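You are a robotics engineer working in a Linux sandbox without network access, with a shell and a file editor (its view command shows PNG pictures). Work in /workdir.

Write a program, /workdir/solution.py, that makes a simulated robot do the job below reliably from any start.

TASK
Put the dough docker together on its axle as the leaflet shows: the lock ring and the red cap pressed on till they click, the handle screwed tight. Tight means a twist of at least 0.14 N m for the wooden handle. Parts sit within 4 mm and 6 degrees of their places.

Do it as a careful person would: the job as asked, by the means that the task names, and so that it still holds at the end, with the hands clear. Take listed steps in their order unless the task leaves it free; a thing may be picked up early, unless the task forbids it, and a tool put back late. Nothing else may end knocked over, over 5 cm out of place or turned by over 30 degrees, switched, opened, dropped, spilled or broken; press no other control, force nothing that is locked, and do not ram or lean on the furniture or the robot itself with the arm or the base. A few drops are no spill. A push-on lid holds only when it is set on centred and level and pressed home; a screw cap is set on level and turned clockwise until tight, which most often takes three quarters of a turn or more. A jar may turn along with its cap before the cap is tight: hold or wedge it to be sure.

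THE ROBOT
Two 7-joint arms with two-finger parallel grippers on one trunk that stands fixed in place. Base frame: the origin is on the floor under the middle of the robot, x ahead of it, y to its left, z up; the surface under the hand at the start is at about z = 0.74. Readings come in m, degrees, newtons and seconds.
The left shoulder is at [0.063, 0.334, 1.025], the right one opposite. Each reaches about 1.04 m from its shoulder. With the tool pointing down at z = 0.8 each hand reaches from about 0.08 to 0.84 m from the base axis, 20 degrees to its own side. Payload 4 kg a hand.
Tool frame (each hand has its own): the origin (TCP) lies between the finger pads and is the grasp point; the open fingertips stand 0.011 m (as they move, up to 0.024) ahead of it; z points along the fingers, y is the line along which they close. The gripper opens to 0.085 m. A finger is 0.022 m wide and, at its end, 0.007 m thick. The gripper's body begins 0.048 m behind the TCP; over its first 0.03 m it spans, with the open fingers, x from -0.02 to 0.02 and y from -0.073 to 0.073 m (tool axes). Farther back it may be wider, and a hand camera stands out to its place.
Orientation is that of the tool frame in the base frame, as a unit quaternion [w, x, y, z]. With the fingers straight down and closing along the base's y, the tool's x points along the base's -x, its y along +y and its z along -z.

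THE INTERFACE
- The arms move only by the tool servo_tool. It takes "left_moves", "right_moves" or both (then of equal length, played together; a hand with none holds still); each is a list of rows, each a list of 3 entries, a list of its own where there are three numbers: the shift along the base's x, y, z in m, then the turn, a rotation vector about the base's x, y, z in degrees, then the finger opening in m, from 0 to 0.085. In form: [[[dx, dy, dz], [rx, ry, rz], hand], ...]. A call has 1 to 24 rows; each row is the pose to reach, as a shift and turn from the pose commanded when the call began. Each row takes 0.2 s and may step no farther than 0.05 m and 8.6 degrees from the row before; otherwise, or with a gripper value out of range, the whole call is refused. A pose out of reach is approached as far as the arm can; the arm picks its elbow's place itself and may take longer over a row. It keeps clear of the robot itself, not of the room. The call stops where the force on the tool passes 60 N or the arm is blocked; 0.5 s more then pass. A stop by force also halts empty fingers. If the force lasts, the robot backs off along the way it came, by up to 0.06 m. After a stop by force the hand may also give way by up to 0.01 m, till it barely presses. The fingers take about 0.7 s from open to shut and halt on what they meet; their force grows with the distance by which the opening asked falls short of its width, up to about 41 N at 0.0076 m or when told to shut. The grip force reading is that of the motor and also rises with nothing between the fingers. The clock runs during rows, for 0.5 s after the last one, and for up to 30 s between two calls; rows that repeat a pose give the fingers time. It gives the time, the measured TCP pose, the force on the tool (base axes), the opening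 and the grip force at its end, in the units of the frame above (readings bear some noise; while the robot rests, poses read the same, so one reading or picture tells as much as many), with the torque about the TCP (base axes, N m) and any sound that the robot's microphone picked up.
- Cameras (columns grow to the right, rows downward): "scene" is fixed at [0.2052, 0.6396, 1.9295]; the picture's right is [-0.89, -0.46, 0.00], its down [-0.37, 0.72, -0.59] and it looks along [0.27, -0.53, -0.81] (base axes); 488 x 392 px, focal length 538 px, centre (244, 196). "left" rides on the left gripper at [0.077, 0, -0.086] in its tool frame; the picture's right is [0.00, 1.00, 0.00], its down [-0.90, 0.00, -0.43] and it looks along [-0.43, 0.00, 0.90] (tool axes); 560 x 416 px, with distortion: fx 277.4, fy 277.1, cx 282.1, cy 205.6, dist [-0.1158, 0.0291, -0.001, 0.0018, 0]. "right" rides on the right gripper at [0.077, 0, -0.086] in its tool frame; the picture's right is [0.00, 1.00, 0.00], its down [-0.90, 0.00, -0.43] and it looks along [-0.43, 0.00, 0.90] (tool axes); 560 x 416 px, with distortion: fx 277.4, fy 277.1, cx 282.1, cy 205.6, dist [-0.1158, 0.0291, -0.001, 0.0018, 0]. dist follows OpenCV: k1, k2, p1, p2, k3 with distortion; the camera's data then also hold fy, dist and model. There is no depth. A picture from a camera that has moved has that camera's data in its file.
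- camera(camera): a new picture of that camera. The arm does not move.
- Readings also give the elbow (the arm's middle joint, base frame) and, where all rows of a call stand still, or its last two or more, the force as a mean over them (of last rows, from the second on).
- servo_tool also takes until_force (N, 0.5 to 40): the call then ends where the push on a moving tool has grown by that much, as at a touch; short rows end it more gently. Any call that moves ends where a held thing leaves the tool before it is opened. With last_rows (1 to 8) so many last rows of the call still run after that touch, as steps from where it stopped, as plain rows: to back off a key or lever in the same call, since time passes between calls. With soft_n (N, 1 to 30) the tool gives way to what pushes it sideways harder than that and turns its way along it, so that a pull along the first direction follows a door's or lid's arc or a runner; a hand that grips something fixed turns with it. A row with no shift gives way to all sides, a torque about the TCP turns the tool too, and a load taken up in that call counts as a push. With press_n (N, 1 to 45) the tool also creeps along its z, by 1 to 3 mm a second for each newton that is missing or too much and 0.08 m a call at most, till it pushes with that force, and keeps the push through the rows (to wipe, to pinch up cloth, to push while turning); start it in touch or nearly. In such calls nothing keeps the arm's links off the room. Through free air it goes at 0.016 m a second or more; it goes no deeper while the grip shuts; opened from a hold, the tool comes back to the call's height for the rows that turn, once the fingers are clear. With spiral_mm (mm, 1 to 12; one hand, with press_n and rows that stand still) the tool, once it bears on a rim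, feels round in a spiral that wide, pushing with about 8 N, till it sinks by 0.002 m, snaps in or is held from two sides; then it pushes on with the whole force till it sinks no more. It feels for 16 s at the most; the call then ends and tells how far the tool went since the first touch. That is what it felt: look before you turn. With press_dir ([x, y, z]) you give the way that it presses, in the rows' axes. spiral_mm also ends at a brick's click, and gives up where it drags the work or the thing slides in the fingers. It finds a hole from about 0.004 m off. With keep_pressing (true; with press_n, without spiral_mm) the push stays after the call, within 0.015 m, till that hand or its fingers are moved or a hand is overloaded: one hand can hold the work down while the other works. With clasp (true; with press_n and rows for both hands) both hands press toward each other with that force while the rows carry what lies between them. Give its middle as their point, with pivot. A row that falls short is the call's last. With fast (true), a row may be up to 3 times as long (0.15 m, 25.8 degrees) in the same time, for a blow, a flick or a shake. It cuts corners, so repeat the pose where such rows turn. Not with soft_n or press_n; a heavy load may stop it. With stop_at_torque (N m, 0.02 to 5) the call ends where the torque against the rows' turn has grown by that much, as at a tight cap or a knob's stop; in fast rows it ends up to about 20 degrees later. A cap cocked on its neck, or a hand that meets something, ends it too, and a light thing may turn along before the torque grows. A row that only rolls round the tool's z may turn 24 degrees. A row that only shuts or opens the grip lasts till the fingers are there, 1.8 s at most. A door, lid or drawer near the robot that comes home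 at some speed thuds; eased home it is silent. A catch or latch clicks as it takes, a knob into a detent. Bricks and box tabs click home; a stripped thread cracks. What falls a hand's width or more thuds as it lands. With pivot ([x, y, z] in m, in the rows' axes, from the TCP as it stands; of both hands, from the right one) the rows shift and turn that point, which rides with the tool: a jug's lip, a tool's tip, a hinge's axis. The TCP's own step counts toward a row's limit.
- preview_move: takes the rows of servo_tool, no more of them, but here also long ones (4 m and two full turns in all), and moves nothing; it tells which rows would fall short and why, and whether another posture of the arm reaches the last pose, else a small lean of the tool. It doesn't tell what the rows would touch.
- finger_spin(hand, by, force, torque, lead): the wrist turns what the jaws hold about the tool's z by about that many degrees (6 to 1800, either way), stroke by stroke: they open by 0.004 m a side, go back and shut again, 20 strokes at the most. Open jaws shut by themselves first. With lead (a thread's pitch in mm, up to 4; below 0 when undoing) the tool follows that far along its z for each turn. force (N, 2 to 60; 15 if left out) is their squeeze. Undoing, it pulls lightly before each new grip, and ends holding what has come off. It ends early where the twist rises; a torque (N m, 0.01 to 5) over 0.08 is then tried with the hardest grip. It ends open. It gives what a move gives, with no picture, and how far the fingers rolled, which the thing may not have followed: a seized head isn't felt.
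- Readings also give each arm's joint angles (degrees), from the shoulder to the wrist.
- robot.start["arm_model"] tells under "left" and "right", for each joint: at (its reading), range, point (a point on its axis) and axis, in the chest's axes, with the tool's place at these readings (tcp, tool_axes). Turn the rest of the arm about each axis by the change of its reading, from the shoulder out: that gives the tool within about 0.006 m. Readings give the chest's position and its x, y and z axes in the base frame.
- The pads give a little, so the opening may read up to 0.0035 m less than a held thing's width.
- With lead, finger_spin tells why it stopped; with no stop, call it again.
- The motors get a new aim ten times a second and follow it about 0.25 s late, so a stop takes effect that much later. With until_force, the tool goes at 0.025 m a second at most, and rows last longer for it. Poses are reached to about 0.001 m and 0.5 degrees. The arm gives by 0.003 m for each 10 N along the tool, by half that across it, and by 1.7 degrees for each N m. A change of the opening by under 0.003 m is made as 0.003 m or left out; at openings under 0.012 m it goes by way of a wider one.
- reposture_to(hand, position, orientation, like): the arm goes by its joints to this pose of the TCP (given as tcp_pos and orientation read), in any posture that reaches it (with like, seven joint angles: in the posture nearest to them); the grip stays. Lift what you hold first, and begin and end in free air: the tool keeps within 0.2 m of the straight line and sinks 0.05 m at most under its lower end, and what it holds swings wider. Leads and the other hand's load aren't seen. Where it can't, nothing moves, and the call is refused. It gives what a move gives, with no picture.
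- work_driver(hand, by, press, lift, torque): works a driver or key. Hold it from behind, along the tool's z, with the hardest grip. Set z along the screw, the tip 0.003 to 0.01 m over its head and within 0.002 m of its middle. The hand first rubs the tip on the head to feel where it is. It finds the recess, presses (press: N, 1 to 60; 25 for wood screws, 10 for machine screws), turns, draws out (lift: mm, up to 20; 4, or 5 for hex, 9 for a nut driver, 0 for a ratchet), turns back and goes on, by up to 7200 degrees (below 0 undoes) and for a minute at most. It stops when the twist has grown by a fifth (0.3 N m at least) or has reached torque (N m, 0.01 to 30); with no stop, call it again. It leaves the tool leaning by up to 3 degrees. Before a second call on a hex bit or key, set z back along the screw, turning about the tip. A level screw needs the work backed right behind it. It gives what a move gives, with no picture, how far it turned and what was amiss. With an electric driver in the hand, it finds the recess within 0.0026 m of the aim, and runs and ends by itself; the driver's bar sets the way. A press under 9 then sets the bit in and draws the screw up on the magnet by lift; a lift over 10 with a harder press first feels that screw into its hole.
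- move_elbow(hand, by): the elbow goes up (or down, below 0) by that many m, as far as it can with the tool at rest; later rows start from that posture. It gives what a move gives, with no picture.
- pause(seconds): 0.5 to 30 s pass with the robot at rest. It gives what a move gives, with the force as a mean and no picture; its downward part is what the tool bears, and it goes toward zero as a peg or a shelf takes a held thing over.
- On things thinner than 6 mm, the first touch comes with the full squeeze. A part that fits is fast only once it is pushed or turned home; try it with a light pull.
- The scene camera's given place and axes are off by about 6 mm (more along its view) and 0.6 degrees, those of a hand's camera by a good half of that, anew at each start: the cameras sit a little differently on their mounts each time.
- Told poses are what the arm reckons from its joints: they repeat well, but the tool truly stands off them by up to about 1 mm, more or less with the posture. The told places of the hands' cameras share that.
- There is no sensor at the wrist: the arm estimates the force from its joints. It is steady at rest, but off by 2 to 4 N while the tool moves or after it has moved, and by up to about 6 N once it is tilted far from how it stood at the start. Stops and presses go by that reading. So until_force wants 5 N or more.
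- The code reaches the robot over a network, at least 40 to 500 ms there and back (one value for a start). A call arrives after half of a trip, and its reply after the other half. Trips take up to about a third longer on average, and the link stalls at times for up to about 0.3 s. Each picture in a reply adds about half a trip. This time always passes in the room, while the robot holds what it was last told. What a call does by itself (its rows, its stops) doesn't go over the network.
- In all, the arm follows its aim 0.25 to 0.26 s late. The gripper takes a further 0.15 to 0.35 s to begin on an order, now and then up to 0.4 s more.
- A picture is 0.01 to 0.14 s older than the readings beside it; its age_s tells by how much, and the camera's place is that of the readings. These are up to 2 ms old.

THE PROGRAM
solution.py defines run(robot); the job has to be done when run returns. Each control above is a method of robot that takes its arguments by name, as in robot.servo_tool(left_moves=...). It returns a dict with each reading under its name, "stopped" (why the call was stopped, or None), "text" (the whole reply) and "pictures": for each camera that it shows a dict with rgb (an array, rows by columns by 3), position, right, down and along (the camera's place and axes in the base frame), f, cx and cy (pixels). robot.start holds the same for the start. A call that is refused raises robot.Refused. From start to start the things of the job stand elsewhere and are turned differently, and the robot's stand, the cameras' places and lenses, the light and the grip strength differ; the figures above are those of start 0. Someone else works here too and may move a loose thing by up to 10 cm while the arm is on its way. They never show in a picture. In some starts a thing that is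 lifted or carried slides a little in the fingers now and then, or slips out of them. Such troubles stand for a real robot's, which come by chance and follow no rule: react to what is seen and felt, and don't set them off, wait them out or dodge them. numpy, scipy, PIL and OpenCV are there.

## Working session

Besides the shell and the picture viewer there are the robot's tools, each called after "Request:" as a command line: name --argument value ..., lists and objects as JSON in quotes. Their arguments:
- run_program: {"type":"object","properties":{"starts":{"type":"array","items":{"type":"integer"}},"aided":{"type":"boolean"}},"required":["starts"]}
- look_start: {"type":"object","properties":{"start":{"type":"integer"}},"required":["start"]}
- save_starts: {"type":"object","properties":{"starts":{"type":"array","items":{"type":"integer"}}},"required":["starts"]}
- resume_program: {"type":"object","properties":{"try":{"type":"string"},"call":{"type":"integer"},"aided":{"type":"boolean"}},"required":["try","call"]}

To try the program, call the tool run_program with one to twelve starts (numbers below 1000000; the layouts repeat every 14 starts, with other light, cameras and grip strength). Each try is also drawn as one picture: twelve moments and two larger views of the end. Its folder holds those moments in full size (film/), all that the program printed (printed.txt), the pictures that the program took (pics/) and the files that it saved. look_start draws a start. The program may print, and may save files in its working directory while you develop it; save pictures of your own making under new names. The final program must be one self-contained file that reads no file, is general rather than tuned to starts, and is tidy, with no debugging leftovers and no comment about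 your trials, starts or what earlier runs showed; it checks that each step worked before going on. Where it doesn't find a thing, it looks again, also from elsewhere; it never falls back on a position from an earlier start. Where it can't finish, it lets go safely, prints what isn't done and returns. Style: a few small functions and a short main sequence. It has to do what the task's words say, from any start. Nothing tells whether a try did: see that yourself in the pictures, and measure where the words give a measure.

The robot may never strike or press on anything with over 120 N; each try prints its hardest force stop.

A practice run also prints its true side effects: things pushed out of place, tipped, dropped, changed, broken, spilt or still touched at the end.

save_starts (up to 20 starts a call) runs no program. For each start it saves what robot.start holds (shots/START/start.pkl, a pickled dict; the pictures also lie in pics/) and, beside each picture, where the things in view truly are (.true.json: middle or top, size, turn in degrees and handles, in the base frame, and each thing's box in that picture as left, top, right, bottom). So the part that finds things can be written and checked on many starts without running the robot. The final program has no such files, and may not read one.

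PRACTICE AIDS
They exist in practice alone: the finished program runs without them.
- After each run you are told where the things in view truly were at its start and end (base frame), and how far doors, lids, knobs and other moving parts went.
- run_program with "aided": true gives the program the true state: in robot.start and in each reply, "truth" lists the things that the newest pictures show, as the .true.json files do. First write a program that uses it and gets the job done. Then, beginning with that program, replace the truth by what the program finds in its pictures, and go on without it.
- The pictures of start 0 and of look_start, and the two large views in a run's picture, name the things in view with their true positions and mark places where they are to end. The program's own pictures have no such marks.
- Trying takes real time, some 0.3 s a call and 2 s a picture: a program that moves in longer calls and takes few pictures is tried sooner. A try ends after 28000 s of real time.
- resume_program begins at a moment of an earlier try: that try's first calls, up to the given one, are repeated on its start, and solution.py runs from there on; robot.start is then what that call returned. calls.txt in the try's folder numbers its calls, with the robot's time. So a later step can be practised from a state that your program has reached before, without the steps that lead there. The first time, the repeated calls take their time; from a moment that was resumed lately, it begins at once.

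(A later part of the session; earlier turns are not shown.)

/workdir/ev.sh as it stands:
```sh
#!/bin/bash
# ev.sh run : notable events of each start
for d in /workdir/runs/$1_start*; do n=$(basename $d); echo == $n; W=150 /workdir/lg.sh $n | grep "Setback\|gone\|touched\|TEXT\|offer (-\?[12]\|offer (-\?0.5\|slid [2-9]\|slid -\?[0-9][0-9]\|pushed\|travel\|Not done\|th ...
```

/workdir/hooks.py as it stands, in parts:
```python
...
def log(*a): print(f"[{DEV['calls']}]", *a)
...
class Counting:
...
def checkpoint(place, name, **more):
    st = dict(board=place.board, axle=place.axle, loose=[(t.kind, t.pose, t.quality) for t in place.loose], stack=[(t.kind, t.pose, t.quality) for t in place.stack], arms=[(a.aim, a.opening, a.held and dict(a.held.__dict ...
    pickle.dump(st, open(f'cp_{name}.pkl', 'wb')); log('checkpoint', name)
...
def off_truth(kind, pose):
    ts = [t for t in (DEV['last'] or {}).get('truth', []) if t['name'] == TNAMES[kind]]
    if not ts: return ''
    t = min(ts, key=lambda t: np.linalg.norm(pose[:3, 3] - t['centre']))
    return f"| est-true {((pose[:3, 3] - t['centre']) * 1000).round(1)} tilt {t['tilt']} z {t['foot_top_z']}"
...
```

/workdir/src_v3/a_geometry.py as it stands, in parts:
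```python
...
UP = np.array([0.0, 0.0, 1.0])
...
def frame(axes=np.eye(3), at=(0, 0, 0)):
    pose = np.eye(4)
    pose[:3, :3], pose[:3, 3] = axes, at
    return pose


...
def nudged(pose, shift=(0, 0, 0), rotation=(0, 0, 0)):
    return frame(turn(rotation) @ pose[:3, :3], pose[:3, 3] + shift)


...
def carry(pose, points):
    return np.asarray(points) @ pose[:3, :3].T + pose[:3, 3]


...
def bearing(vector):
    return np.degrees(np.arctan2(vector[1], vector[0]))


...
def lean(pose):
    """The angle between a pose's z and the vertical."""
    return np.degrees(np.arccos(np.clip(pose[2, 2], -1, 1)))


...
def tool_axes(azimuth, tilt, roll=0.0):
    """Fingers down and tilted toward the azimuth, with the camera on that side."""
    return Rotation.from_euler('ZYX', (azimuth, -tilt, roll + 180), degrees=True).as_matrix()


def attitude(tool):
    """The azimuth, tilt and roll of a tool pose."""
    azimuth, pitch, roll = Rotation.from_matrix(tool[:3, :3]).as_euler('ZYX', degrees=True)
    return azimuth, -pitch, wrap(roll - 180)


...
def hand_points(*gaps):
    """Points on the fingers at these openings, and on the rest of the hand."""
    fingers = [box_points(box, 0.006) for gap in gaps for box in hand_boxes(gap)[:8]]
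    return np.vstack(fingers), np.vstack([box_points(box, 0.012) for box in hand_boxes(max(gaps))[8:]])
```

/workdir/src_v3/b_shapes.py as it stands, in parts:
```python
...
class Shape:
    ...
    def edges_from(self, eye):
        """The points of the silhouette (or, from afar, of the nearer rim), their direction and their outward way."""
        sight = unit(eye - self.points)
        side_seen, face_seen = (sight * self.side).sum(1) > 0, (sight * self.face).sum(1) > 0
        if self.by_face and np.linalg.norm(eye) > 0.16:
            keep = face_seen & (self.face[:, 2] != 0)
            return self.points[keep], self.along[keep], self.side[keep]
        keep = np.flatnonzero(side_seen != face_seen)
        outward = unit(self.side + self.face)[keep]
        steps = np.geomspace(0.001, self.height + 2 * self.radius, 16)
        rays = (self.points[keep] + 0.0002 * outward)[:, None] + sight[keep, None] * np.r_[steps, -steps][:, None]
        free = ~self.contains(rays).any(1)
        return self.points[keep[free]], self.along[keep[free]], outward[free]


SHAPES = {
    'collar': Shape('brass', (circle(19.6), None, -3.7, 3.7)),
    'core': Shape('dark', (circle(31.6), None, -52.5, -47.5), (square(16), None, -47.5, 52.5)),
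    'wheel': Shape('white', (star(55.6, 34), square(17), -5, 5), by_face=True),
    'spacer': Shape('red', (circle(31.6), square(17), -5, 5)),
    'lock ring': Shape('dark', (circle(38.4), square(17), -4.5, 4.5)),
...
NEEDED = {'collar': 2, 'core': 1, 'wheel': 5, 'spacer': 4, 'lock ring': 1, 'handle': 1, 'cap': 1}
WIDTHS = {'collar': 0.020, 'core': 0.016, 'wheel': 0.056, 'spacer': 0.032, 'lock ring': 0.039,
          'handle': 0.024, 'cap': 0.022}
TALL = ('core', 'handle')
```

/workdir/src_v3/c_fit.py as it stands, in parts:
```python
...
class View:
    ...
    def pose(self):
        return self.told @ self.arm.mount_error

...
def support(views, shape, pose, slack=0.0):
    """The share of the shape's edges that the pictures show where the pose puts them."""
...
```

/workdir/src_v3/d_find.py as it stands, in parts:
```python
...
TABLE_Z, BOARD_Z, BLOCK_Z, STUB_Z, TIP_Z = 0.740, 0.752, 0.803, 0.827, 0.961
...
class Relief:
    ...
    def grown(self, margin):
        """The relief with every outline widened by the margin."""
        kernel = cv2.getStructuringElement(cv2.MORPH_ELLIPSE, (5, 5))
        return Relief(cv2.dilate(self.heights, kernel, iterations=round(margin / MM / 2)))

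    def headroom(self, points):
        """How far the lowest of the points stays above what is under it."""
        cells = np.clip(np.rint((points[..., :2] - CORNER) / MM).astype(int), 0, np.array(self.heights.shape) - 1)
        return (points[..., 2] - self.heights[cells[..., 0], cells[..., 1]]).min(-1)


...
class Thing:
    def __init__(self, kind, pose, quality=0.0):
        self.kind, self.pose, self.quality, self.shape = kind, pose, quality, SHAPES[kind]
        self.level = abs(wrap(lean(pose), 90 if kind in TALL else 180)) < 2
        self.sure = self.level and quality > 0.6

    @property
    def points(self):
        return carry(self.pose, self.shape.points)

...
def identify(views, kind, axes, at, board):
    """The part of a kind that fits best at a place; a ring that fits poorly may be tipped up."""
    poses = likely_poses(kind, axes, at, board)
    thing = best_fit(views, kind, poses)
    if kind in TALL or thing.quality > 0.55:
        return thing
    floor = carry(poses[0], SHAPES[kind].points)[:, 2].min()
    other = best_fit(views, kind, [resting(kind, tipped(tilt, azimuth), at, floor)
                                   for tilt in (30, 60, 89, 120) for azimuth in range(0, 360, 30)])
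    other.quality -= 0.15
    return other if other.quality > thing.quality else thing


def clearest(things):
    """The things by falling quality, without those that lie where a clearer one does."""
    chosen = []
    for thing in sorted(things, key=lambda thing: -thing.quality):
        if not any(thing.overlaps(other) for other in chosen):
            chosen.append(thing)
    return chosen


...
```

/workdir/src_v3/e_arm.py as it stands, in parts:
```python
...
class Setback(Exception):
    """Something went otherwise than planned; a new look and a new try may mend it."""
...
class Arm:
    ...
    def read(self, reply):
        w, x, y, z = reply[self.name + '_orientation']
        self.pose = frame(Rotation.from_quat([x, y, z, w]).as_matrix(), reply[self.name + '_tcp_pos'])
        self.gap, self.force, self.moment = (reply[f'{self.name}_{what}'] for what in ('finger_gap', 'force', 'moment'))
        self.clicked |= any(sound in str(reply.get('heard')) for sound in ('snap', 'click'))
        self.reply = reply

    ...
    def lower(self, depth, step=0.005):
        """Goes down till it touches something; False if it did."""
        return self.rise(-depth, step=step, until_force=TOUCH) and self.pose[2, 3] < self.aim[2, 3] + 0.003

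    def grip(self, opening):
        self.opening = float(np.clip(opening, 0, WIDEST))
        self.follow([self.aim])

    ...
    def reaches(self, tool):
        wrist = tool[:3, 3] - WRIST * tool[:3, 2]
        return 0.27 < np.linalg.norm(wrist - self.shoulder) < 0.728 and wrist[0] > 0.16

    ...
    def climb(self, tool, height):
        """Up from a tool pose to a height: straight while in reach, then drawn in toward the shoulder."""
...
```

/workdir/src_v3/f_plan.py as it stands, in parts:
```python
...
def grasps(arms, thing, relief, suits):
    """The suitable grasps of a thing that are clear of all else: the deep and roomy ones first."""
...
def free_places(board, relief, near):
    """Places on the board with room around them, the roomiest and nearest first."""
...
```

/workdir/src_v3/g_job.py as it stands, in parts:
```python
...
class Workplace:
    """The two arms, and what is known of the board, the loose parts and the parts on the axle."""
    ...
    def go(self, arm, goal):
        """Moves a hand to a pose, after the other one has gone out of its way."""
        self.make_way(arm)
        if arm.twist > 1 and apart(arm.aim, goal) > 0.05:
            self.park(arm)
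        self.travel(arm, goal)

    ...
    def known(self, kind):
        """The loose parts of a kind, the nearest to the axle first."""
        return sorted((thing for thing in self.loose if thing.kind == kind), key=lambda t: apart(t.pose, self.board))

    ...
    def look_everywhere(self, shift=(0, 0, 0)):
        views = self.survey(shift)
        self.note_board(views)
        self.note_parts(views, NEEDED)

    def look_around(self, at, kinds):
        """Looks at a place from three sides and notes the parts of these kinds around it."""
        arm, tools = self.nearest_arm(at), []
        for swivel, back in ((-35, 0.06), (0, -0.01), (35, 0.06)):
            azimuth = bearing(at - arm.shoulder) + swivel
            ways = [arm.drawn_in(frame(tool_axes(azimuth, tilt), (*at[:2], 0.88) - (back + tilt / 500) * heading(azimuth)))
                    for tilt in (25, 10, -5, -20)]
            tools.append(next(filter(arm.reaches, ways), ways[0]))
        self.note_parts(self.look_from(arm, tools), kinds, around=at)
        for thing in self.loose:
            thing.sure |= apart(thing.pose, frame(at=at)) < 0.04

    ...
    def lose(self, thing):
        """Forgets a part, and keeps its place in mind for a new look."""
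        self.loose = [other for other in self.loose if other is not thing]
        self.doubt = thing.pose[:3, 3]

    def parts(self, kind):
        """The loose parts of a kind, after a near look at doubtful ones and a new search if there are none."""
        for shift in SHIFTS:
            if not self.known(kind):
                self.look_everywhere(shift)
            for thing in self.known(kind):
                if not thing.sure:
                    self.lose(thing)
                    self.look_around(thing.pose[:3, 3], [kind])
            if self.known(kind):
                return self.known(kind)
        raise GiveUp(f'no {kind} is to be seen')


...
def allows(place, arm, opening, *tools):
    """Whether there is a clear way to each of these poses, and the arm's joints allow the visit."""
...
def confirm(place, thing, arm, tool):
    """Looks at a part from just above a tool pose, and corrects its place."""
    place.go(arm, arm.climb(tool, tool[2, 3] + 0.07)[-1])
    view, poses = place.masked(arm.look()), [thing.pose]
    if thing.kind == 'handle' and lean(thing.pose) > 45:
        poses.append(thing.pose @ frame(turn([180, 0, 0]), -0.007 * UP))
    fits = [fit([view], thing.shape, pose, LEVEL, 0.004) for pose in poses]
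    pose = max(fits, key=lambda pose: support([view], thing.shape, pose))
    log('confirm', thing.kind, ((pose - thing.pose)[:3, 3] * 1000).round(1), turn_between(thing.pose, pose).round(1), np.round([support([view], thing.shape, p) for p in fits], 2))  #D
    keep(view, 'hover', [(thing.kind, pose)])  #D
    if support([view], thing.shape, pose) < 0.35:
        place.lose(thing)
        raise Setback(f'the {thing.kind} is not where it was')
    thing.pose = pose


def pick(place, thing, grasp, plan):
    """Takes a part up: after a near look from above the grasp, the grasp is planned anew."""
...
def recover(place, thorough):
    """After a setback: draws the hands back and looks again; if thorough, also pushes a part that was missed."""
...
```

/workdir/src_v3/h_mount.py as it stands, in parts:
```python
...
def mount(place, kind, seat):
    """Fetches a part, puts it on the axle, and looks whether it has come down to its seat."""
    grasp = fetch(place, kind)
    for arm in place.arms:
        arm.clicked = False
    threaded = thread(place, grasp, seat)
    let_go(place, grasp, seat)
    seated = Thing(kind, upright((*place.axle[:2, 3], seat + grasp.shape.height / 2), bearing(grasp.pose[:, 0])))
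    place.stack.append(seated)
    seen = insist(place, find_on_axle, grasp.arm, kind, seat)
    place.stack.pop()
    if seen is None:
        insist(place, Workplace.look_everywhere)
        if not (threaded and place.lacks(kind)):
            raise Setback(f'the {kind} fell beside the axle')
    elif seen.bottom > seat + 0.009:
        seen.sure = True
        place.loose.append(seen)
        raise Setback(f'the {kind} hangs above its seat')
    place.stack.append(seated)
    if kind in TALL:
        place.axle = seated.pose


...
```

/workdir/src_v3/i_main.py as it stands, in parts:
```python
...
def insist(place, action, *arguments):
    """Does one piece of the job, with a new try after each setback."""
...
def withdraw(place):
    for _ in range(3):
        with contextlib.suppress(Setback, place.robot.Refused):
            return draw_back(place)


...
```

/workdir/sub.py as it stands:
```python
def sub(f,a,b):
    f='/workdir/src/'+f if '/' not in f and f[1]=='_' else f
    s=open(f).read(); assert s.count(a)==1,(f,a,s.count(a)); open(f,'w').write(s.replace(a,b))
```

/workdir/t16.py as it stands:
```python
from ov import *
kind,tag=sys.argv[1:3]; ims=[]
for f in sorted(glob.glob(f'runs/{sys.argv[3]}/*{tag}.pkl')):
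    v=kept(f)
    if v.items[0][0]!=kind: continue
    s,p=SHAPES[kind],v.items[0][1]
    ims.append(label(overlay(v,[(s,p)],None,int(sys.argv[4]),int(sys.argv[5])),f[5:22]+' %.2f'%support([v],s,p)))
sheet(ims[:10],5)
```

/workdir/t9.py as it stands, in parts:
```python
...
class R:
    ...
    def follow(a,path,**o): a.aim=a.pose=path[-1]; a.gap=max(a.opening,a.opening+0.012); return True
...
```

```bash
cd /workdir && python3 - <<'EOF'
from sub import sub
sub('b_shapes.py',"""        if self.by_face and np.linalg.norm(eye) > 0.16:
            keep = face_seen & (self.face[:, 2] != 0)
            return self.points[keep], self.along[keep], self.side[keep]
        keep = np.flatnonzero(side_seen != face_seen)
""","""        afar = np.linalg.norm(eye) > 0.16  # so not in the hand
        if afar and self.by_face:
            keep = face_seen & (self.face[:, 2] != 0)
            return self.points[keep], self.along[keep], self.side[keep]
        shaded = (afar and self.colour == 'dark') & ((self.side * self.points).sum(1) < 0)  # a dark part's bore
        keep = np.flatnonzero((side_seen != face_seen) & ~shaded)
""")
sub('d_find.py',"        self.sure = self.level and quality > 0.6\n","        self.examined = False  # from near by, and from several sides\n")
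sub('d_find.py',"if kind in TALL or thing.quality > 0.55:","if kind in TALL or thing.quality > 0.8:")
sub('d_find.py',"key=lambda thing: -thing.quality):","key=lambda thing: -thing.quality - 0.15 * thing.examined):")
sub('g_job.py',"thing.sure |= apart","thing.examined |= apart")
sub('g_job.py',"                if not thing.sure:\n","                if not (thing.examined or thing.level and thing.quality > 0.6):\n")
sub('g_job.py',"    if support([view], thing.shape, pose) < 0.35:\n        place.lose(thing)\n        raise Setback(f'the {thing.kind} is not where it was')","    if support([view], thing.shape, pose) < (0.35 if thing.examined or thing.kind in TALL else 0.68):\n        place.lose(thing)\n        raise Setback(f'the {thing.kind} does not lie as it seemed to')")
sub('h_mount.py',"seen.sure = True","seen.examined = True")
s=open('t9.py').read().replace('.sure','.examined'); open('t9.py','w').write(s)
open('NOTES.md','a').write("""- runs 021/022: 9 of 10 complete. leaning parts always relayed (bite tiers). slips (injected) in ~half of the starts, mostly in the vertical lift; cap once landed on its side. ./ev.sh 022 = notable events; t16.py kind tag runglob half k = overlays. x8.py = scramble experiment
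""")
EOF
cat > x8.py <<'EOF'

def run(robot):
    place = Workplace(Counting(robot)); insist(place, Workplace.begin)
    real = place.look_around
    for kind, n in (('cap', 2), ('lock ring', 2), ('core', 1), ('collar', 1), ('spacer', 1), ('wheel', 1)):
        try:
            thing = [t for t in place.known(kind) if t.level][0]
            thing.examined = True
            for i in range(n):
                def plan(place, thing):
                    relief = place.relief(thing); places, grown = free_places(place.board, relief, thing.pose[:3, 3]), relief.grown(0.008)
                    def lie(g):
                        if i == 0:
                            g.true = g.in_hand.copy()
                        return g.width == WIDTHS[kind] and attitude(g.tool)[1] > 40
                    for g in itertools.islice(grasps(place.arms, thing, relief, lie), 300):
                        for at in places:
                            for sw in (0, 45, -45, 90, -90, 135, -135):
                                axes = tool_axes(bearing(at - g.arm.shoulder) + sw, attitude(g.tool)[1] - 90)
                                tool = frame(axes, at - axes @ g.in_hand[:3, 3])
                                if i == 1 and lean(tool @ g.in_hand) < 150: continue
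                                tool = nudged(tool, (BOARD_Z - carry(tool @ g.in_hand, g.shape.points)[:, 2].min()) * UP)
                                f, b = hand_points(g.width, g.width + 0.02)
                                if g.arm.reaches(tool) and grown.headroom(carry(tool, f)) > 0 and grown.headroom(carry(tool, b)) > 0.01 and grown.headroom(carry(tool @ g.in_hand, g.shape.points)) > -0.001 and allows(place, g.arm, g.opening, g.tool, tool):
                                    g.goal = tool
                                    return g
                g = plan(place, thing)
                if g is None: log('no plan', kind); break
                g = pick(place, thing, g, plan); arm = g.arm
                place.go(arm, nudged(g.goal, 0.018 * UP)); arm.lower(0.012); arm.lower(0.006, step=0.002)
                thing, arm.held = Thing(kind, g.pose), None
                thing.examined = True
                arm.grip(g.width + 0.02); place.loose.append(thing)
                arm.follow(arm.climb(arm.aim, arm.aim[2, 3] + 0.06))
                log('scrambled', kind, thing.pose[:3, 3], round(lean(thing.pose)), off_truth(kind, thing.pose))
            kept_ = list(place.loose); looks = place.look_from
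            def look_from(arm, tools):
                vs = looks(arm, tools)
                for j, v in enumerate(vs): keep(v, f'odd{j}', [(kind, thing.pose)])
                return vs
            place.look_from = look_from; place.lose(thing); place.look_around(thing.pose[:3, 3], NEEDED); place.loose = kept_; place.look_from = looks
        except (Setback, robot.Refused) as e:
            log('setback', e); recover(place, False)
    checkpoint(place, 'odd')
    withdraw(place)
    place.loose = []; place.look_everywhere(); withdraw(place)
    log('END')
EOF
python3 build.py x8.py; python3 t16.py "lock ring" hover "02[12]*" 50 3; python3 - <<'EOF'
from ov import *
print([round(support([v],SHAPES['lock ring'],v.items[0][1]),2) for v in map(kept,glob.glob('runs/02[12]*/*hover.pkl')) if v.items[0][0]=='lock ring'])
EOF
```

```text
1629 lines
[np.float64(0.8), np.float64(0.76), np.float64(0.88), np.float64(0.63), np.float64(0.7), np.float64(0.74), np.float64(0.78), np.float64(0.69), np.float64(0.92), np.float64(0.73), np.float64(0.71), np.float64(0.79), np.float64(0.69)]
```

Request:
run_program --starts '[41,31]' --aided true

```text
start 41: the program ran to its end; ended at 542 s after 201 calls; force stops 0; side effects: none; picture: runs/023_start41/film.png
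truly, at the start (base frame, m): brass collar middle [0.485, -0.109, 0.756], turned -76.0 degrees; brass collar middle [0.466, -0.047, 0.756], turned 147.0 degrees; square core middle [0.604, -0.182, 0.805], turned 106.0 degrees; spiked wheel middle [0.711, 0.075, 0.757], turned -93.0 degrees; spacer ring middle [0.711, -0.111, 0.757], turned -68.0 degrees; spiked wheel middle [0.738, 0.183, 0.757], turned 146.0 degrees; spacer ring middle [0.708, -0.33, 0.757], turned -60.0 degrees; spiked wheel middle [0.595, 0.301, 0.754], turned -133.0 degrees; spacer ring middle [0.639, -0.273, 0.757], turned 112.0 degrees; spiked wheel middle [0.624, -0.041, 0.757], turned 118.0 degrees; spacer ring middle [0.631, -0.456, 0.757], turned 137.0 degrees; spiked wheel middle [0.569, 0.093, 0.757], turned -44.0 degrees; lock ring middle [0.679, 0.289, 0.756], turned -18.0 degrees; wooden handle middle [0.729, -0.277, 0.764], turned 163.0 degrees; handle cap middle [0.553, -0.157, 0.76], turned -101.0 degrees; docker axle middle [0.638, -0.107, 0.856], turned -90.0 degrees
truly, at the end (base frame, m): brass collar middle [0.485, -0.109, 0.756], turned -76.0 degrees; brass collar middle [0.466, -0.047, 0.756], turned 147.0 degrees; square core middle [0.542, -0.281, 0.764], turned -130.0 degrees; spiked wheel middle [0.711, 0.075, 0.757], turned -93.0 degrees; spacer ring middle [0.518, 0.018, 0.757], turned -133.0 degrees; spiked wheel middle [0.738, 0.183, 0.757], turned 146.0 degrees; spacer ring middle [0.708, -0.33, 0.757], turned -60.0 degrees; spiked wheel middle [0.595, 0.302, 0.754], turned -133.0 degrees; spacer ring middle [0.639, -0.273, 0.757], turned 112.0 degrees; spiked wheel middle [0.493, 0.143, 0.78], turned -23.0 degrees; spacer ring middle [0.631, -0.456, 0.757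], turned 137.0 degrees; spiked wheel middle [0.569, 0.093, 0.757], turned -44.0 degrees; lock ring middle [0.643, 0.218, 0.772], turned -11.0 degrees; wooden handle middle [0.729, -0.277, 0.764], turned 163.0 degrees; handle cap middle [0.493, -0.207, 0.76], turned 61.0 degrees; wooden tray middle [0.51, 0.633, 0.755], turned -90.0 degrees
2, 0.15, 0.15] Mz -0.14 gap 0.0521 q [-58, 33, -71, 77, -147, -87, 153]  
[144] found [('spacer', [0.519, 0.017, 0.757], 0, np.float64(0.77))]
[145] drifted l t 409.1 z 1.0799 err [ 0.2  0.4 -0.1] att [19.  4. -0.] F [0.0, 0.4, -3.6] M [0.09, 0.03, 0.07] Mz -0.06 gap 0.0692 q [17, 24, 56, 80, -21, 83, 19]  
[147] preview: left hand would fall short: row 8, 9, 10 (row 8: joint 6 at its end (1 is at the shoulder); short by 0.014 m and 7.0 degrees; no clear posture reaches the last 
[150] confirm wheel [0.6 0.2 0. ] [-0.  -0.   0.1] [0.93]
[151] preview: left hand would fall short: row 6, 7, 8 (row 6: joint 6 at its end (1 is at the shoulder); short by 0.014 m and 7.0 degrees; no clear posture reaches the last p
[155] picked wheel l t 426.5 z 0.7758 err [0.  0.6 0.2] att [-62.  42.   0.] F [-0.5, -2.6, -0.9] M [0.23, -0.04, 0.18] Mz -0.04 gap 0.0559 q [0, 60, -36, 95, 10, 0, 40]  
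[162] scrambled wheel [0.4936 0.1431 0.7797] 90 | est-true [ 0.6  0.1 -0.3] tilt 90 z [0.752, 0.808]
[169] found [('wheel', [0.57, 0.093, 0.757], 0, np.float64(0.88)), ('spacer', [0.52, 0.017, 0.757], 0, np.float64(0.79))]
[169] checkpoint odd
[173] drifted l t 472.7 z 1.0795 err [ 0.4 -0.1 -0.5] att [19.  4.  0.] F [-1.4, 0.4, -2.1] M [0.13, -0.19, 0.0] Mz 0.00 gap 0.0851 q [22, 27, 66, 80, -26, 85, 24]  
[185] drifted l t 497.1 z 1.0796 err [-0.2  0.5 -0.4] att [19.  4.  0.] F [0.5, -0.1, -1.6] M [0.24, 0.13, -0.07] Mz 0.09 gap 0.0851 q [-4, 18, 21, 79, -7, 80, 6]  
[196] board (array([ 0.6379, -0.1065]), np.float64(0.0))
[196] found [('wheel', [0.712, 0.075, 0.757], 0, np.float64(0.93)), ('wheel', [0.57, 0.093, 0.757], 0, np.float64(0.92)), ('wheel', [0.739, 0.183, 0.757], 0, np.float64(0.92)), ('spacer', [0.631, -0.456, 0.757], 0, np.float64(0.92)), ('spacer', [0.639, -0.273, 0.757], 0, np.float64(0.91)), ('collar', [0.485, -0.109, 0.756], 0, np.float64(0.91)), ('core', [0.543, -0.28, 0.768], 90, np.float64(0.9)), ('spacer', [0.708, -0.331, 0.757], 0, np.float64(0.89)), ('cap', [0.492, -0.209, 0.761], 0, np.float64(0.89)), ('spacer', [0.519, 0.018, 0.757], 0, np.float64(0.89)), ('collar', [0.466, -0.047, 0.756], 0, np.float64(0.88)), ('handle', [0.731, -0.278, 0.764], 90, np.float64(0.87)), ('lock ring', [0.645, 0.218, 0.771], 89, np.float64(0.79)), ('wheel', [0.596, 0.302, 0.754], 19, np.float64(0.76))]
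[200] drifted r t 540.3 z 1.0800 err [-0.4 -0.2  0. ] att [-19.   4.   0.] F [1.1, -2.4, 0.0] M [0.37, 0.13, 0.22] Mz -0.20 gap 0.0718 q [-4, 18, 22, 79, -8, 80, 7]  
[201] END

start 31: the program ran to its end; ended at 515 s after 190 calls; force stops 0; side effects: none; picture: runs/023_start31/film.png
truly, at the start (base frame, m): brass collar middle [0.571, -0.242, 0.756], turned 88.0 degrees; brass collar middle [0.647, -0.232, 0.756], turned 30.0 degrees; square core middle [0.656, 0.005, 0.805], turned -91.0 degrees; spiked wheel middle [0.726, 0.223, 0.757], turned -80.0 degrees; spacer ring middle [0.745, -0.122, 0.757], turned -58.0 degrees; spiked wheel middle [0.587, 0.291, 0.757], turned -92.0 degrees; spacer ring middle [0.734, -0.256, 0.757], turned 175.0 degrees; spiked wheel middle [0.731, 0.338, 0.757], turned 41.0 degrees; spacer ring middle [0.762, 0.043, 0.757], turned 150.0 degrees; spiked wheel middle [0.653, 0.143, 0.757], turned 75.0 degrees; spacer ring middle [0.818, -0.219, 0.757], turned 56.0 degrees; spiked wheel middle [0.682, 0.48, 0.755], turned -90.0 degrees; lock ring middle [0.592, 0.415, 0.756], turned 79.0 degrees; wooden handle middle [0.66, -0.126, 0.764], turned -173.0 degrees; handle cap middle [0.602, 0.073, 0.76], turned 2.0 degrees; docker axle middle [0.686, 0.069, 0.856], turned -82.0 degrees
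truly, at the end (base frame, m): brass collar middle [0.571, -0.242, 0.756], turned 88.0 degrees; brass collar middle [0.647, -0.232, 0.756], turned 30.0 degrees; square core middle [0.552, -0.025, 0.764], turned 144.0 degrees; spiked wheel middle [0.726, 0.223, 0.757], turned -80.0 degrees; spacer ring middle [0.745, -0.122, 0.757], turned -58.0 degrees; spiked wheel middle [0.587, 0.291, 0.757], turned -92.0 degrees; spacer ring middle [0.734, -0.256, 0.757], turned 175.0 degrees; spiked wheel middle [0.731, 0.338, 0.757], turned 41.0 degrees; spacer ring middle [0.546, 0.201, 0.768], turned -87.0 degrees; spiked wheel middle [0.619, 0.212, 0.779], turned 168.0 degrees; spacer ring middle [0.818, -0.219, 0.757], turned 56.0 degrees; spiked wheel middle [0.682, 0.48, 0.755], turned -90.0 degrees; lock ring middle [0.6, 0.411, 0.772], turned -171.0 degrees; wooden handle middle [0.66, -0.126, 0.764], turned -173.0 degrees; handle cap middle [0.531, 0.124, 0.76], turned 172.0 degrees
2016 0.7676] 90 | est-true [-1.1  0.6 -0.4] tilt 90 z [0.746, 0.79]
[136] found [('wheel', [0.653, 0.142, 0.757], 0, np.float64(0.98)), ('wheel', [0.587, 0.29, 0.757], 0, np.float64(0.87)), ('spacer', [0.546, 0.2, 0.768], 88, np.float64(0.75)), ('cap', [0.532, 0.121, 0.761], 0, np.float64(0.75))]
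[138] drifted l t 384.1 z 1.0798 err [-0.5  0.7 -0.2] att [19.  4. -0.] F [0.1, 0.4, 0.8] M [-0.17, -0.05, -0.21] Mz 0.20 gap 0.0721 q [19, 25, 60, 80, -23, 84, 21]  
[141] confirm wheel [-0.2 -1.   0. ] [-0. -0.  0.] [0.96]
[145] picked wheel l t 399.2 z 0.7757 err [-0.1 -0.   0.2] att [-30.  42.   0.] F [0.4, 2.6, 2.6] M [-0.03, 0.44, -0.38] Mz 0.12 gap 0.0542 q [-1, 50, -17, 112, 7, -21, 16]  
[151] scrambled wheel [0.6196 0.2114 0.7794] 90 | est-true [ 0.6 -0.6  0.4] tilt 90 z [0.745, 0.814]
[158] found [('wheel', [0.726, 0.223, 0.757], 0, np.float64(0.95)), ('cap', [0.531, 0.121, 0.761], 0, np.float64(0.86)), ('wheel', [0.587, 0.29, 0.757], 0, np.float64(0.85)), ('spacer', [0.546, 0.2, 0.768], 89, np.float64(0.76))]
[158] gone lock ring [0.592 0.41  0.771] [np.float64(0.34), np.float64(0.32)]
[158] checkpoint odd
[162] drifted l t 442.7 z 1.0804 err [0.  0.  0.4] att [19.  4. -0.] F [0.1, 0.2, 0.4] M [-0.15, 0.02, -0.04] Mz 0.03 gap 0.0851 q [16, 23, 54, 80, -20, 83, 18]  
[174] drifted l t 467.4 z 1.0795 err [-0.3  0.6 -0.5] att [19.  4.  0.] F [2.5, 1.1, 0.2] M [-0.35, 0.55, -0.17] Mz 0.16 gap 0.0851 q [-5, 18, 20, 79, -7, 80, 6]  
[185] board (array([0.6851, 0.0692]), np.float64(7.750000000000002))
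[185] found [('wheel', [0.726, 0.223, 0.757], 0, np.float64(0.95)), ('collar', [0.571, -0.241, 0.756], 0, np.float64(0.95)), ('collar', [0.646, -0.231, 0.756], 0, np.float64(0.95)), ('wheel', [0.731, 0.337, 0.757], 0, np.float64(0.94)), ('cap', [0.531, 0.123, 0.761], 0, np.float64(0.93)), ('spacer', [0.733, -0.255, 0.757], 0, np.float64(0.88)), ('spacer', [0.818, -0.219, 0.757], 0, np.float64(0.87)), ('wheel', [0.588, 0.29, 0.757], 0, np.float64(0.86)), ('spacer', [0.745, -0.122, 0.757], 0, np.float64(0.83)), ('handle', [0.661, -0.126, 0.764], 90, np.float64(0.81)), ('spacer', [0.546, 0.2, 0.768], 92, np.float64(0.77)), ('core', [0.552, -0.025, 0.768], 90, np.float64(0.72)), ('wheel', [0.683, 0.479, 0.754], 20, np.float64(0.69)), ('lock ring', [0.6, 0.414, 0.763], 22, np.float64(0.61))]
[189] drifted r t 512.6 z 1.0798 err [-0.2 -0.5 -0.2] att [-19.   4.  -0.] F [-1.0, -1.2, 1.1] M [0.3, -0.19, -0.14] Mz 0.16 gap 0.0724 q [-3, 18, 23, 79, -8, 80, 7]  
[190] END
```

```bash
cd /workdir && ls && wc -l src/* && cat src/a_geometry.py src/b_shapes.py
```

```text
build.py
cal.pkl
collect.py
dev.py
ev.sh
found.pkl
handpic.py
hooks.py
kin.py
lg.sh
lib0.py
lib1.py
mont.py
o1.txt
o2.txt
ov.py
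pics
runs
shots
solution.py
src
src_v1
src_v2
src_v3
start0
sub.py
t1.py
t10.py
t11.py
t12.py
t13.py
t14.py
t15.py
t16.py
t2.py
t3.py
t4.py
t5.py
t5b.py
t6.py
t7.py
t8.py
t9.py
tab.py
tb.py
tb2.py
tw.py
tz.py
up.py
v
x0.py
x1.py
x2.py
x3.py
x4.py
x5.py
x6.py
x7.py
x8.py
  134 src/a_geometry.py
   99 src/b_shapes.py
  120 src/c_fit.py
  278 src/d_find.py
  121 src/e_arm.py
  190 src/f_plan.py
  347 src/g_job.py
  204 src/h_mount.py
   42 src/i_main.py
 1535 total
"""Puts the dough docker together on its axle, in the order of its leaflet.

Poses are 4x4 matrices in the base frame, lengths are in m, angles in degrees.
A part's frame lies in its middle, with z along its bore, upward when it is mounted.
"""
import contextlib
import functools
import itertools

import cv2
import numpy as np
from scipy.optimize import least_squares
from scipy.spatial.transform import Rotation

MM = 0.001
UP = np.array([0.0, 0.0, 1.0])


# ---------------------------------------------------------------- geometry

def frame(axes=np.eye(3), at=(0, 0, 0)):
    pose = np.eye(4)
    pose[:3, :3], pose[:3, 3] = axes, at
    return pose


def turn(degrees):
    return Rotation.from_rotvec(degrees, degrees=True).as_matrix()


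def turn_between(start, end):
    """The rotation vector, in base axes, that takes one pose's axes to another's."""
    return Rotation.from_matrix(end[:3, :3] @ start[:3, :3].T).as_rotvec(degrees=True)


def nudged(pose, shift=(0, 0, 0), rotation=(0, 0, 0)):
    return frame(turn(rotation) @ pose[:3, :3], pose[:3, 3] + shift)


def upright(at, yaw=0.0):
    return frame(turn(yaw * UP), at)


def carry(pose, points):
    return np.asarray(points) @ pose[:3, :3].T + pose[:3, 3]


def unit(vectors):
    return vectors / (np.linalg.norm(vectors, axis=-1, keepdims=True) + 1e-12)


def heading(azimuth):
    return np.array([np.cos(np.radians(azimuth)), np.sin(np.radians(azimuth)), 0.0])


def bearing(vector):
    return np.degrees(np.arctan2(vector[1], vector[0]))


def wrap(angle, period=360):
    return (angle + period / 2) % period - period / 2


def lean(pose):
    """The angle between a pose's z and the vertical."""
    return np.degrees(np.arccos(np.clip(pose[2, 2], -1, 1)))


def apart(a, b):
    """The level distance between two poses."""
    return np.linalg.norm(a[:2, 3] - b[:2, 3])


def tool_axes(azimuth, tilt, roll=0.0):
    """Fingers down and tilted toward the azimuth, with the camera on that side."""
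    return Rotation.from_euler('ZYX', (azimuth, -tilt, roll + 180), degrees=True).as_matrix()


def attitude(tool):
    """The azimuth, tilt and roll of a tool pose."""
    azimuth, pitch, roll = Rotation.from_matrix(tool[:3, :3]).as_euler('ZYX', degrees=True)
    return azimuth, -pitch, wrap(roll - 180)


def between(start, end, step, angle=8):
    """Evenly spaced poses that lead from one pose to another, each a row's step from the last."""
    shift, rotation = end[:3, 3] - start[:3, 3], turn_between(start, end)
    count = 1 + int(max(np.linalg.norm(shift) / step, np.linalg.norm(rotation) / angle))
    return [nudged(start, shift * share, rotation * share) for share in np.arange(1, count + 1) / count]


def through(poses, step, angle=8):
    return [pose for start, end in zip(poses, poses[1:]) for pose in between(start, end, step, angle)]


# ---------------------------------------------------------------- the hand

def fingertip(gap):
    """How far the fingertips stand ahead of the TCP at this opening."""
    return np.sqrt(0.057 ** 2 - (gap / 2 - 0.005) ** 2) - 0.0325


def hand_boxes(gap):
    """Boxes (low corner, high corner) in the tool frame: eight of the fingers, then the rest."""
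    half, tip, linkage = gap / 2, fingertip(gap), 0.063 + 0.12 * gap
    finger = [((-0.011, half, tip - 0.038), (0.011, half + 0.007, tip)),
              ((-0.008, half, tip - 0.045), (0.008, half + 0.012, tip - 0.006)),
              ((-0.020, half, -0.090), (0.020, half + 0.014, tip - 0.039)),
              ((-0.014, half, -0.090), (0.014, half + 0.032, tip - 0.045))]
    other = [((x0, -y1, z0), (x1, -y0, z1)) for (x0, y0, z0), (x1, y1, z1) in finger]
    return np.array(finger + other + [
        ((-0.020, -0.040, -0.100), (0.020, 0.040, -0.048)),
        ((-0.010, -linkage, -0.090), (0.010, linkage, -0.060)),
        ((-0.038, -0.024, -0.340), (0.038, 0.024, -0.100)),
        ((-0.024, -0.038, -0.340), (0.024, 0.038, -0.100)),
        ((-0.055, -0.016, -0.120), (-0.028, 0.016, -0.082)),
        ((0.040, -0.016, -0.122), (0.100, 0.016, -0.082)),
        ((0.035, -0.047, -0.170), (0.084, 0.047, -0.138))])


def box_points(box, spacing):
    """A grid of points on the faces of a box."""
    sides = [np.linspace(a, b, 2 + int((b - a) / spacing)) for a, b in zip(*box)]
    grid = np.stack(np.meshgrid(*sides), -1).reshape(-1, 3)
    return grid[((grid == box[0]) | (grid == box[1])).any(1)]


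@functools.lru_cache
def hand_points(*gaps):
    """Points on the fingers at these openings, and on the rest of the hand."""
    fingers = [box_points(box, 0.006) for gap in gaps for box in hand_boxes(gap)[:8]]
    return np.vstack(fingers), np.vstack([box_points(box, 0.012) for box in hand_boxes(max(gaps))[8:]])


# ---------------------------------------------------------------- the parts

def polar(radii, angles):
    return np.stack([radii * np.cos(np.radians(angles)), radii * np.sin(np.radians(angles))], -1)


def circle(width):
    return polar(width / 2, np.arange(0, 360, 10))


def square(width, rounding=0.0):
    corners = np.repeat(np.arange(45, 360, 90), 4 if rounding else 1)
    arcs = corners + np.tile([-45, -15, 15, 45] if rounding else [0], 4)
    return polar((width / 2 - rounding) * np.sqrt(2), corners) + polar(rounding, arcs)


def star(width, root):
    angles = (np.arange(0, 360, 30)[:, None] + [-10.5, -1.8, 1.8, 10.5]).ravel()
    return polar(np.tile([root, width, width, root], 12) / 2, angles)


def polygon_edges(polygon, outward, low, high):
    """Points along a prism's edges: place, direction, and the normals of the two faces there."""
    sides = np.roll(polygon, -1, 0) - polygon
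    along = np.c_[unit(sides), np.zeros(len(sides))]
    normals = outward * np.cross(along, UP)
    for i, (corner, side) in enumerate(zip(polygon, sides)):
        count = max(1, round(np.linalg.norm(side) / 1.5))
        for share, (z, face) in itertools.product((np.arange(count) + 0.5) / count, ((low, -UP), (high, UP))):
            yield np.r_[corner + share * side, z], along[i], normals[i], face
        if outward > 0 and np.cross(along[i - 1], along[i])[2] > 0:
            for z in np.arange(low + 1, high, 2.0):
                yield np.r_[corner, z], UP, normals[i - 1], normals[i]


def radius_table(polygon):
    """A polygon's distance from its middle, for each degree from -180 on."""
    if polygon is None:
        return np.zeros(361)
    rim = np.linspace(polygon, np.roll(polygon, -1, 0), 60, endpoint=False).reshape(-1, 2)
    return np.interp(np.arange(-180, 181), bearing(rim.T), np.hypot(*rim.T), period=360)


class Shape:
    """A stack of prisms, each (outline, bore, low, high) in mm, and the colour it is told by."""

    def __init__(self, colour, *prisms, by_face=False):
        self.colour, self.by_face = colour, by_face
        edges = [edge for outline, bore, low, high in prisms
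                 for polygon, outward in ((outline, 1), (bore, -1)) if polygon is not None
                 for edge in polygon_edges(polygon, outward, low, high)]
        self.points, self.along, self.side, self.face = np.array(edges).transpose(1, 0, 2)
        self.points = self.points * MM
        self.solids = [(radius_table(outline) * MM, radius_table(bore) * MM, low * MM, high * MM)
                       for outline, bore, low, high in prisms]
        self.radius = np.hypot(*self.points.T[:2]).max()
        self.height = np.ptp(self.points[:, 2])

    def contains(self, points):
        x, y, z = np.moveaxis(points, -1, 0)
        radius, angle = np.hypot(x, y), np.rint(bearing((x, y)) + 180).astype(int)
        return np.any([(z > low) & (z < high) & (radius < outer[angle]) & (radius >= inner[angle])
                       for outer, inner, low, high in self.solids], 0)

    def edges_from(self, eye):
        """The points of the silhouette (or, from afar, of the nearer rim), their direction and their outward way."""
        sight = unit(eye - self.points)
        side_seen, face_seen = (sight * self.side).sum(1) > 0, (sight * self.face).sum(1) > 0
        afar = np.linalg.norm(eye) > 0.16  # so not in the hand
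        if afar and self.by_face:
            keep = face_seen & (self.face[:, 2] != 0)
            return self.points[keep], self.along[keep], self.side[keep]
        shaded = (afar and self.colour == 'dark') & ((self.side * self.points).sum(1) < 0)  # a dark part's bore
        keep = np.flatnonzero((side_seen != face_seen) & ~shaded)
        outward = unit(self.side + self.face)[keep]
        steps = np.geomspace(0.001, self.height + 2 * self.radius, 16)
        rays = (self.points[keep] + 0.0002 * outward)[:, None] + sight[keep, None] * np.r_[steps, -steps][:, None]
        free = ~self.contains(rays).any(1)
        return self.points[keep[free]], self.along[keep[free]], outward[free]


SHAPES = {
    'collar': Shape('brass', (circle(19.6), None, -3.7, 3.7)),
    'core': Shape('dark', (circle(31.6), None, -52.5, -47.5), (square(16), None, -47.5, 52.5)),
    'wheel': Shape('white', (star(55.6, 34), square(17), -5, 5), by_face=True),
    'spacer': Shape('red', (circle(31.6), square(17), -5, 5)),
    'lock ring': Shape('dark', (circle(38.4), square(17), -4.5, 4.5)),
    'handle': Shape('wood', (square(20, 4), None, -38.5, -37), (square(24, 4), None, -37, 29),
                    (square(20, 4), None, 29, 31.5), (circle(9.5), None, 31.5, 38.5)),
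    'cap': Shape('red', (circle(22), None, -8.5, 3.5), (circle(17), None, 3.5, 6.5), (circle(9), None, 6.5, 8.5)),
    'stub': Shape('wood', (square(24, 4), None, -22, 0)),
    'tip': Shape('steel', (circle(7.6), None, -1, 0)),
}
NEEDED = {'collar': 2, 'core': 1, 'wheel': 5, 'spacer': 4, 'lock ring': 1, 'handle': 1, 'cap': 1}
WIDTHS = {'collar': 0.020, 'core': 0.016, 'wheel': 0.056, 'spacer': 0.032, 'lock ring': 0.039,
          'handle': 0.024, 'cap': 0.022}
TALL = ('core', 'handle')
```

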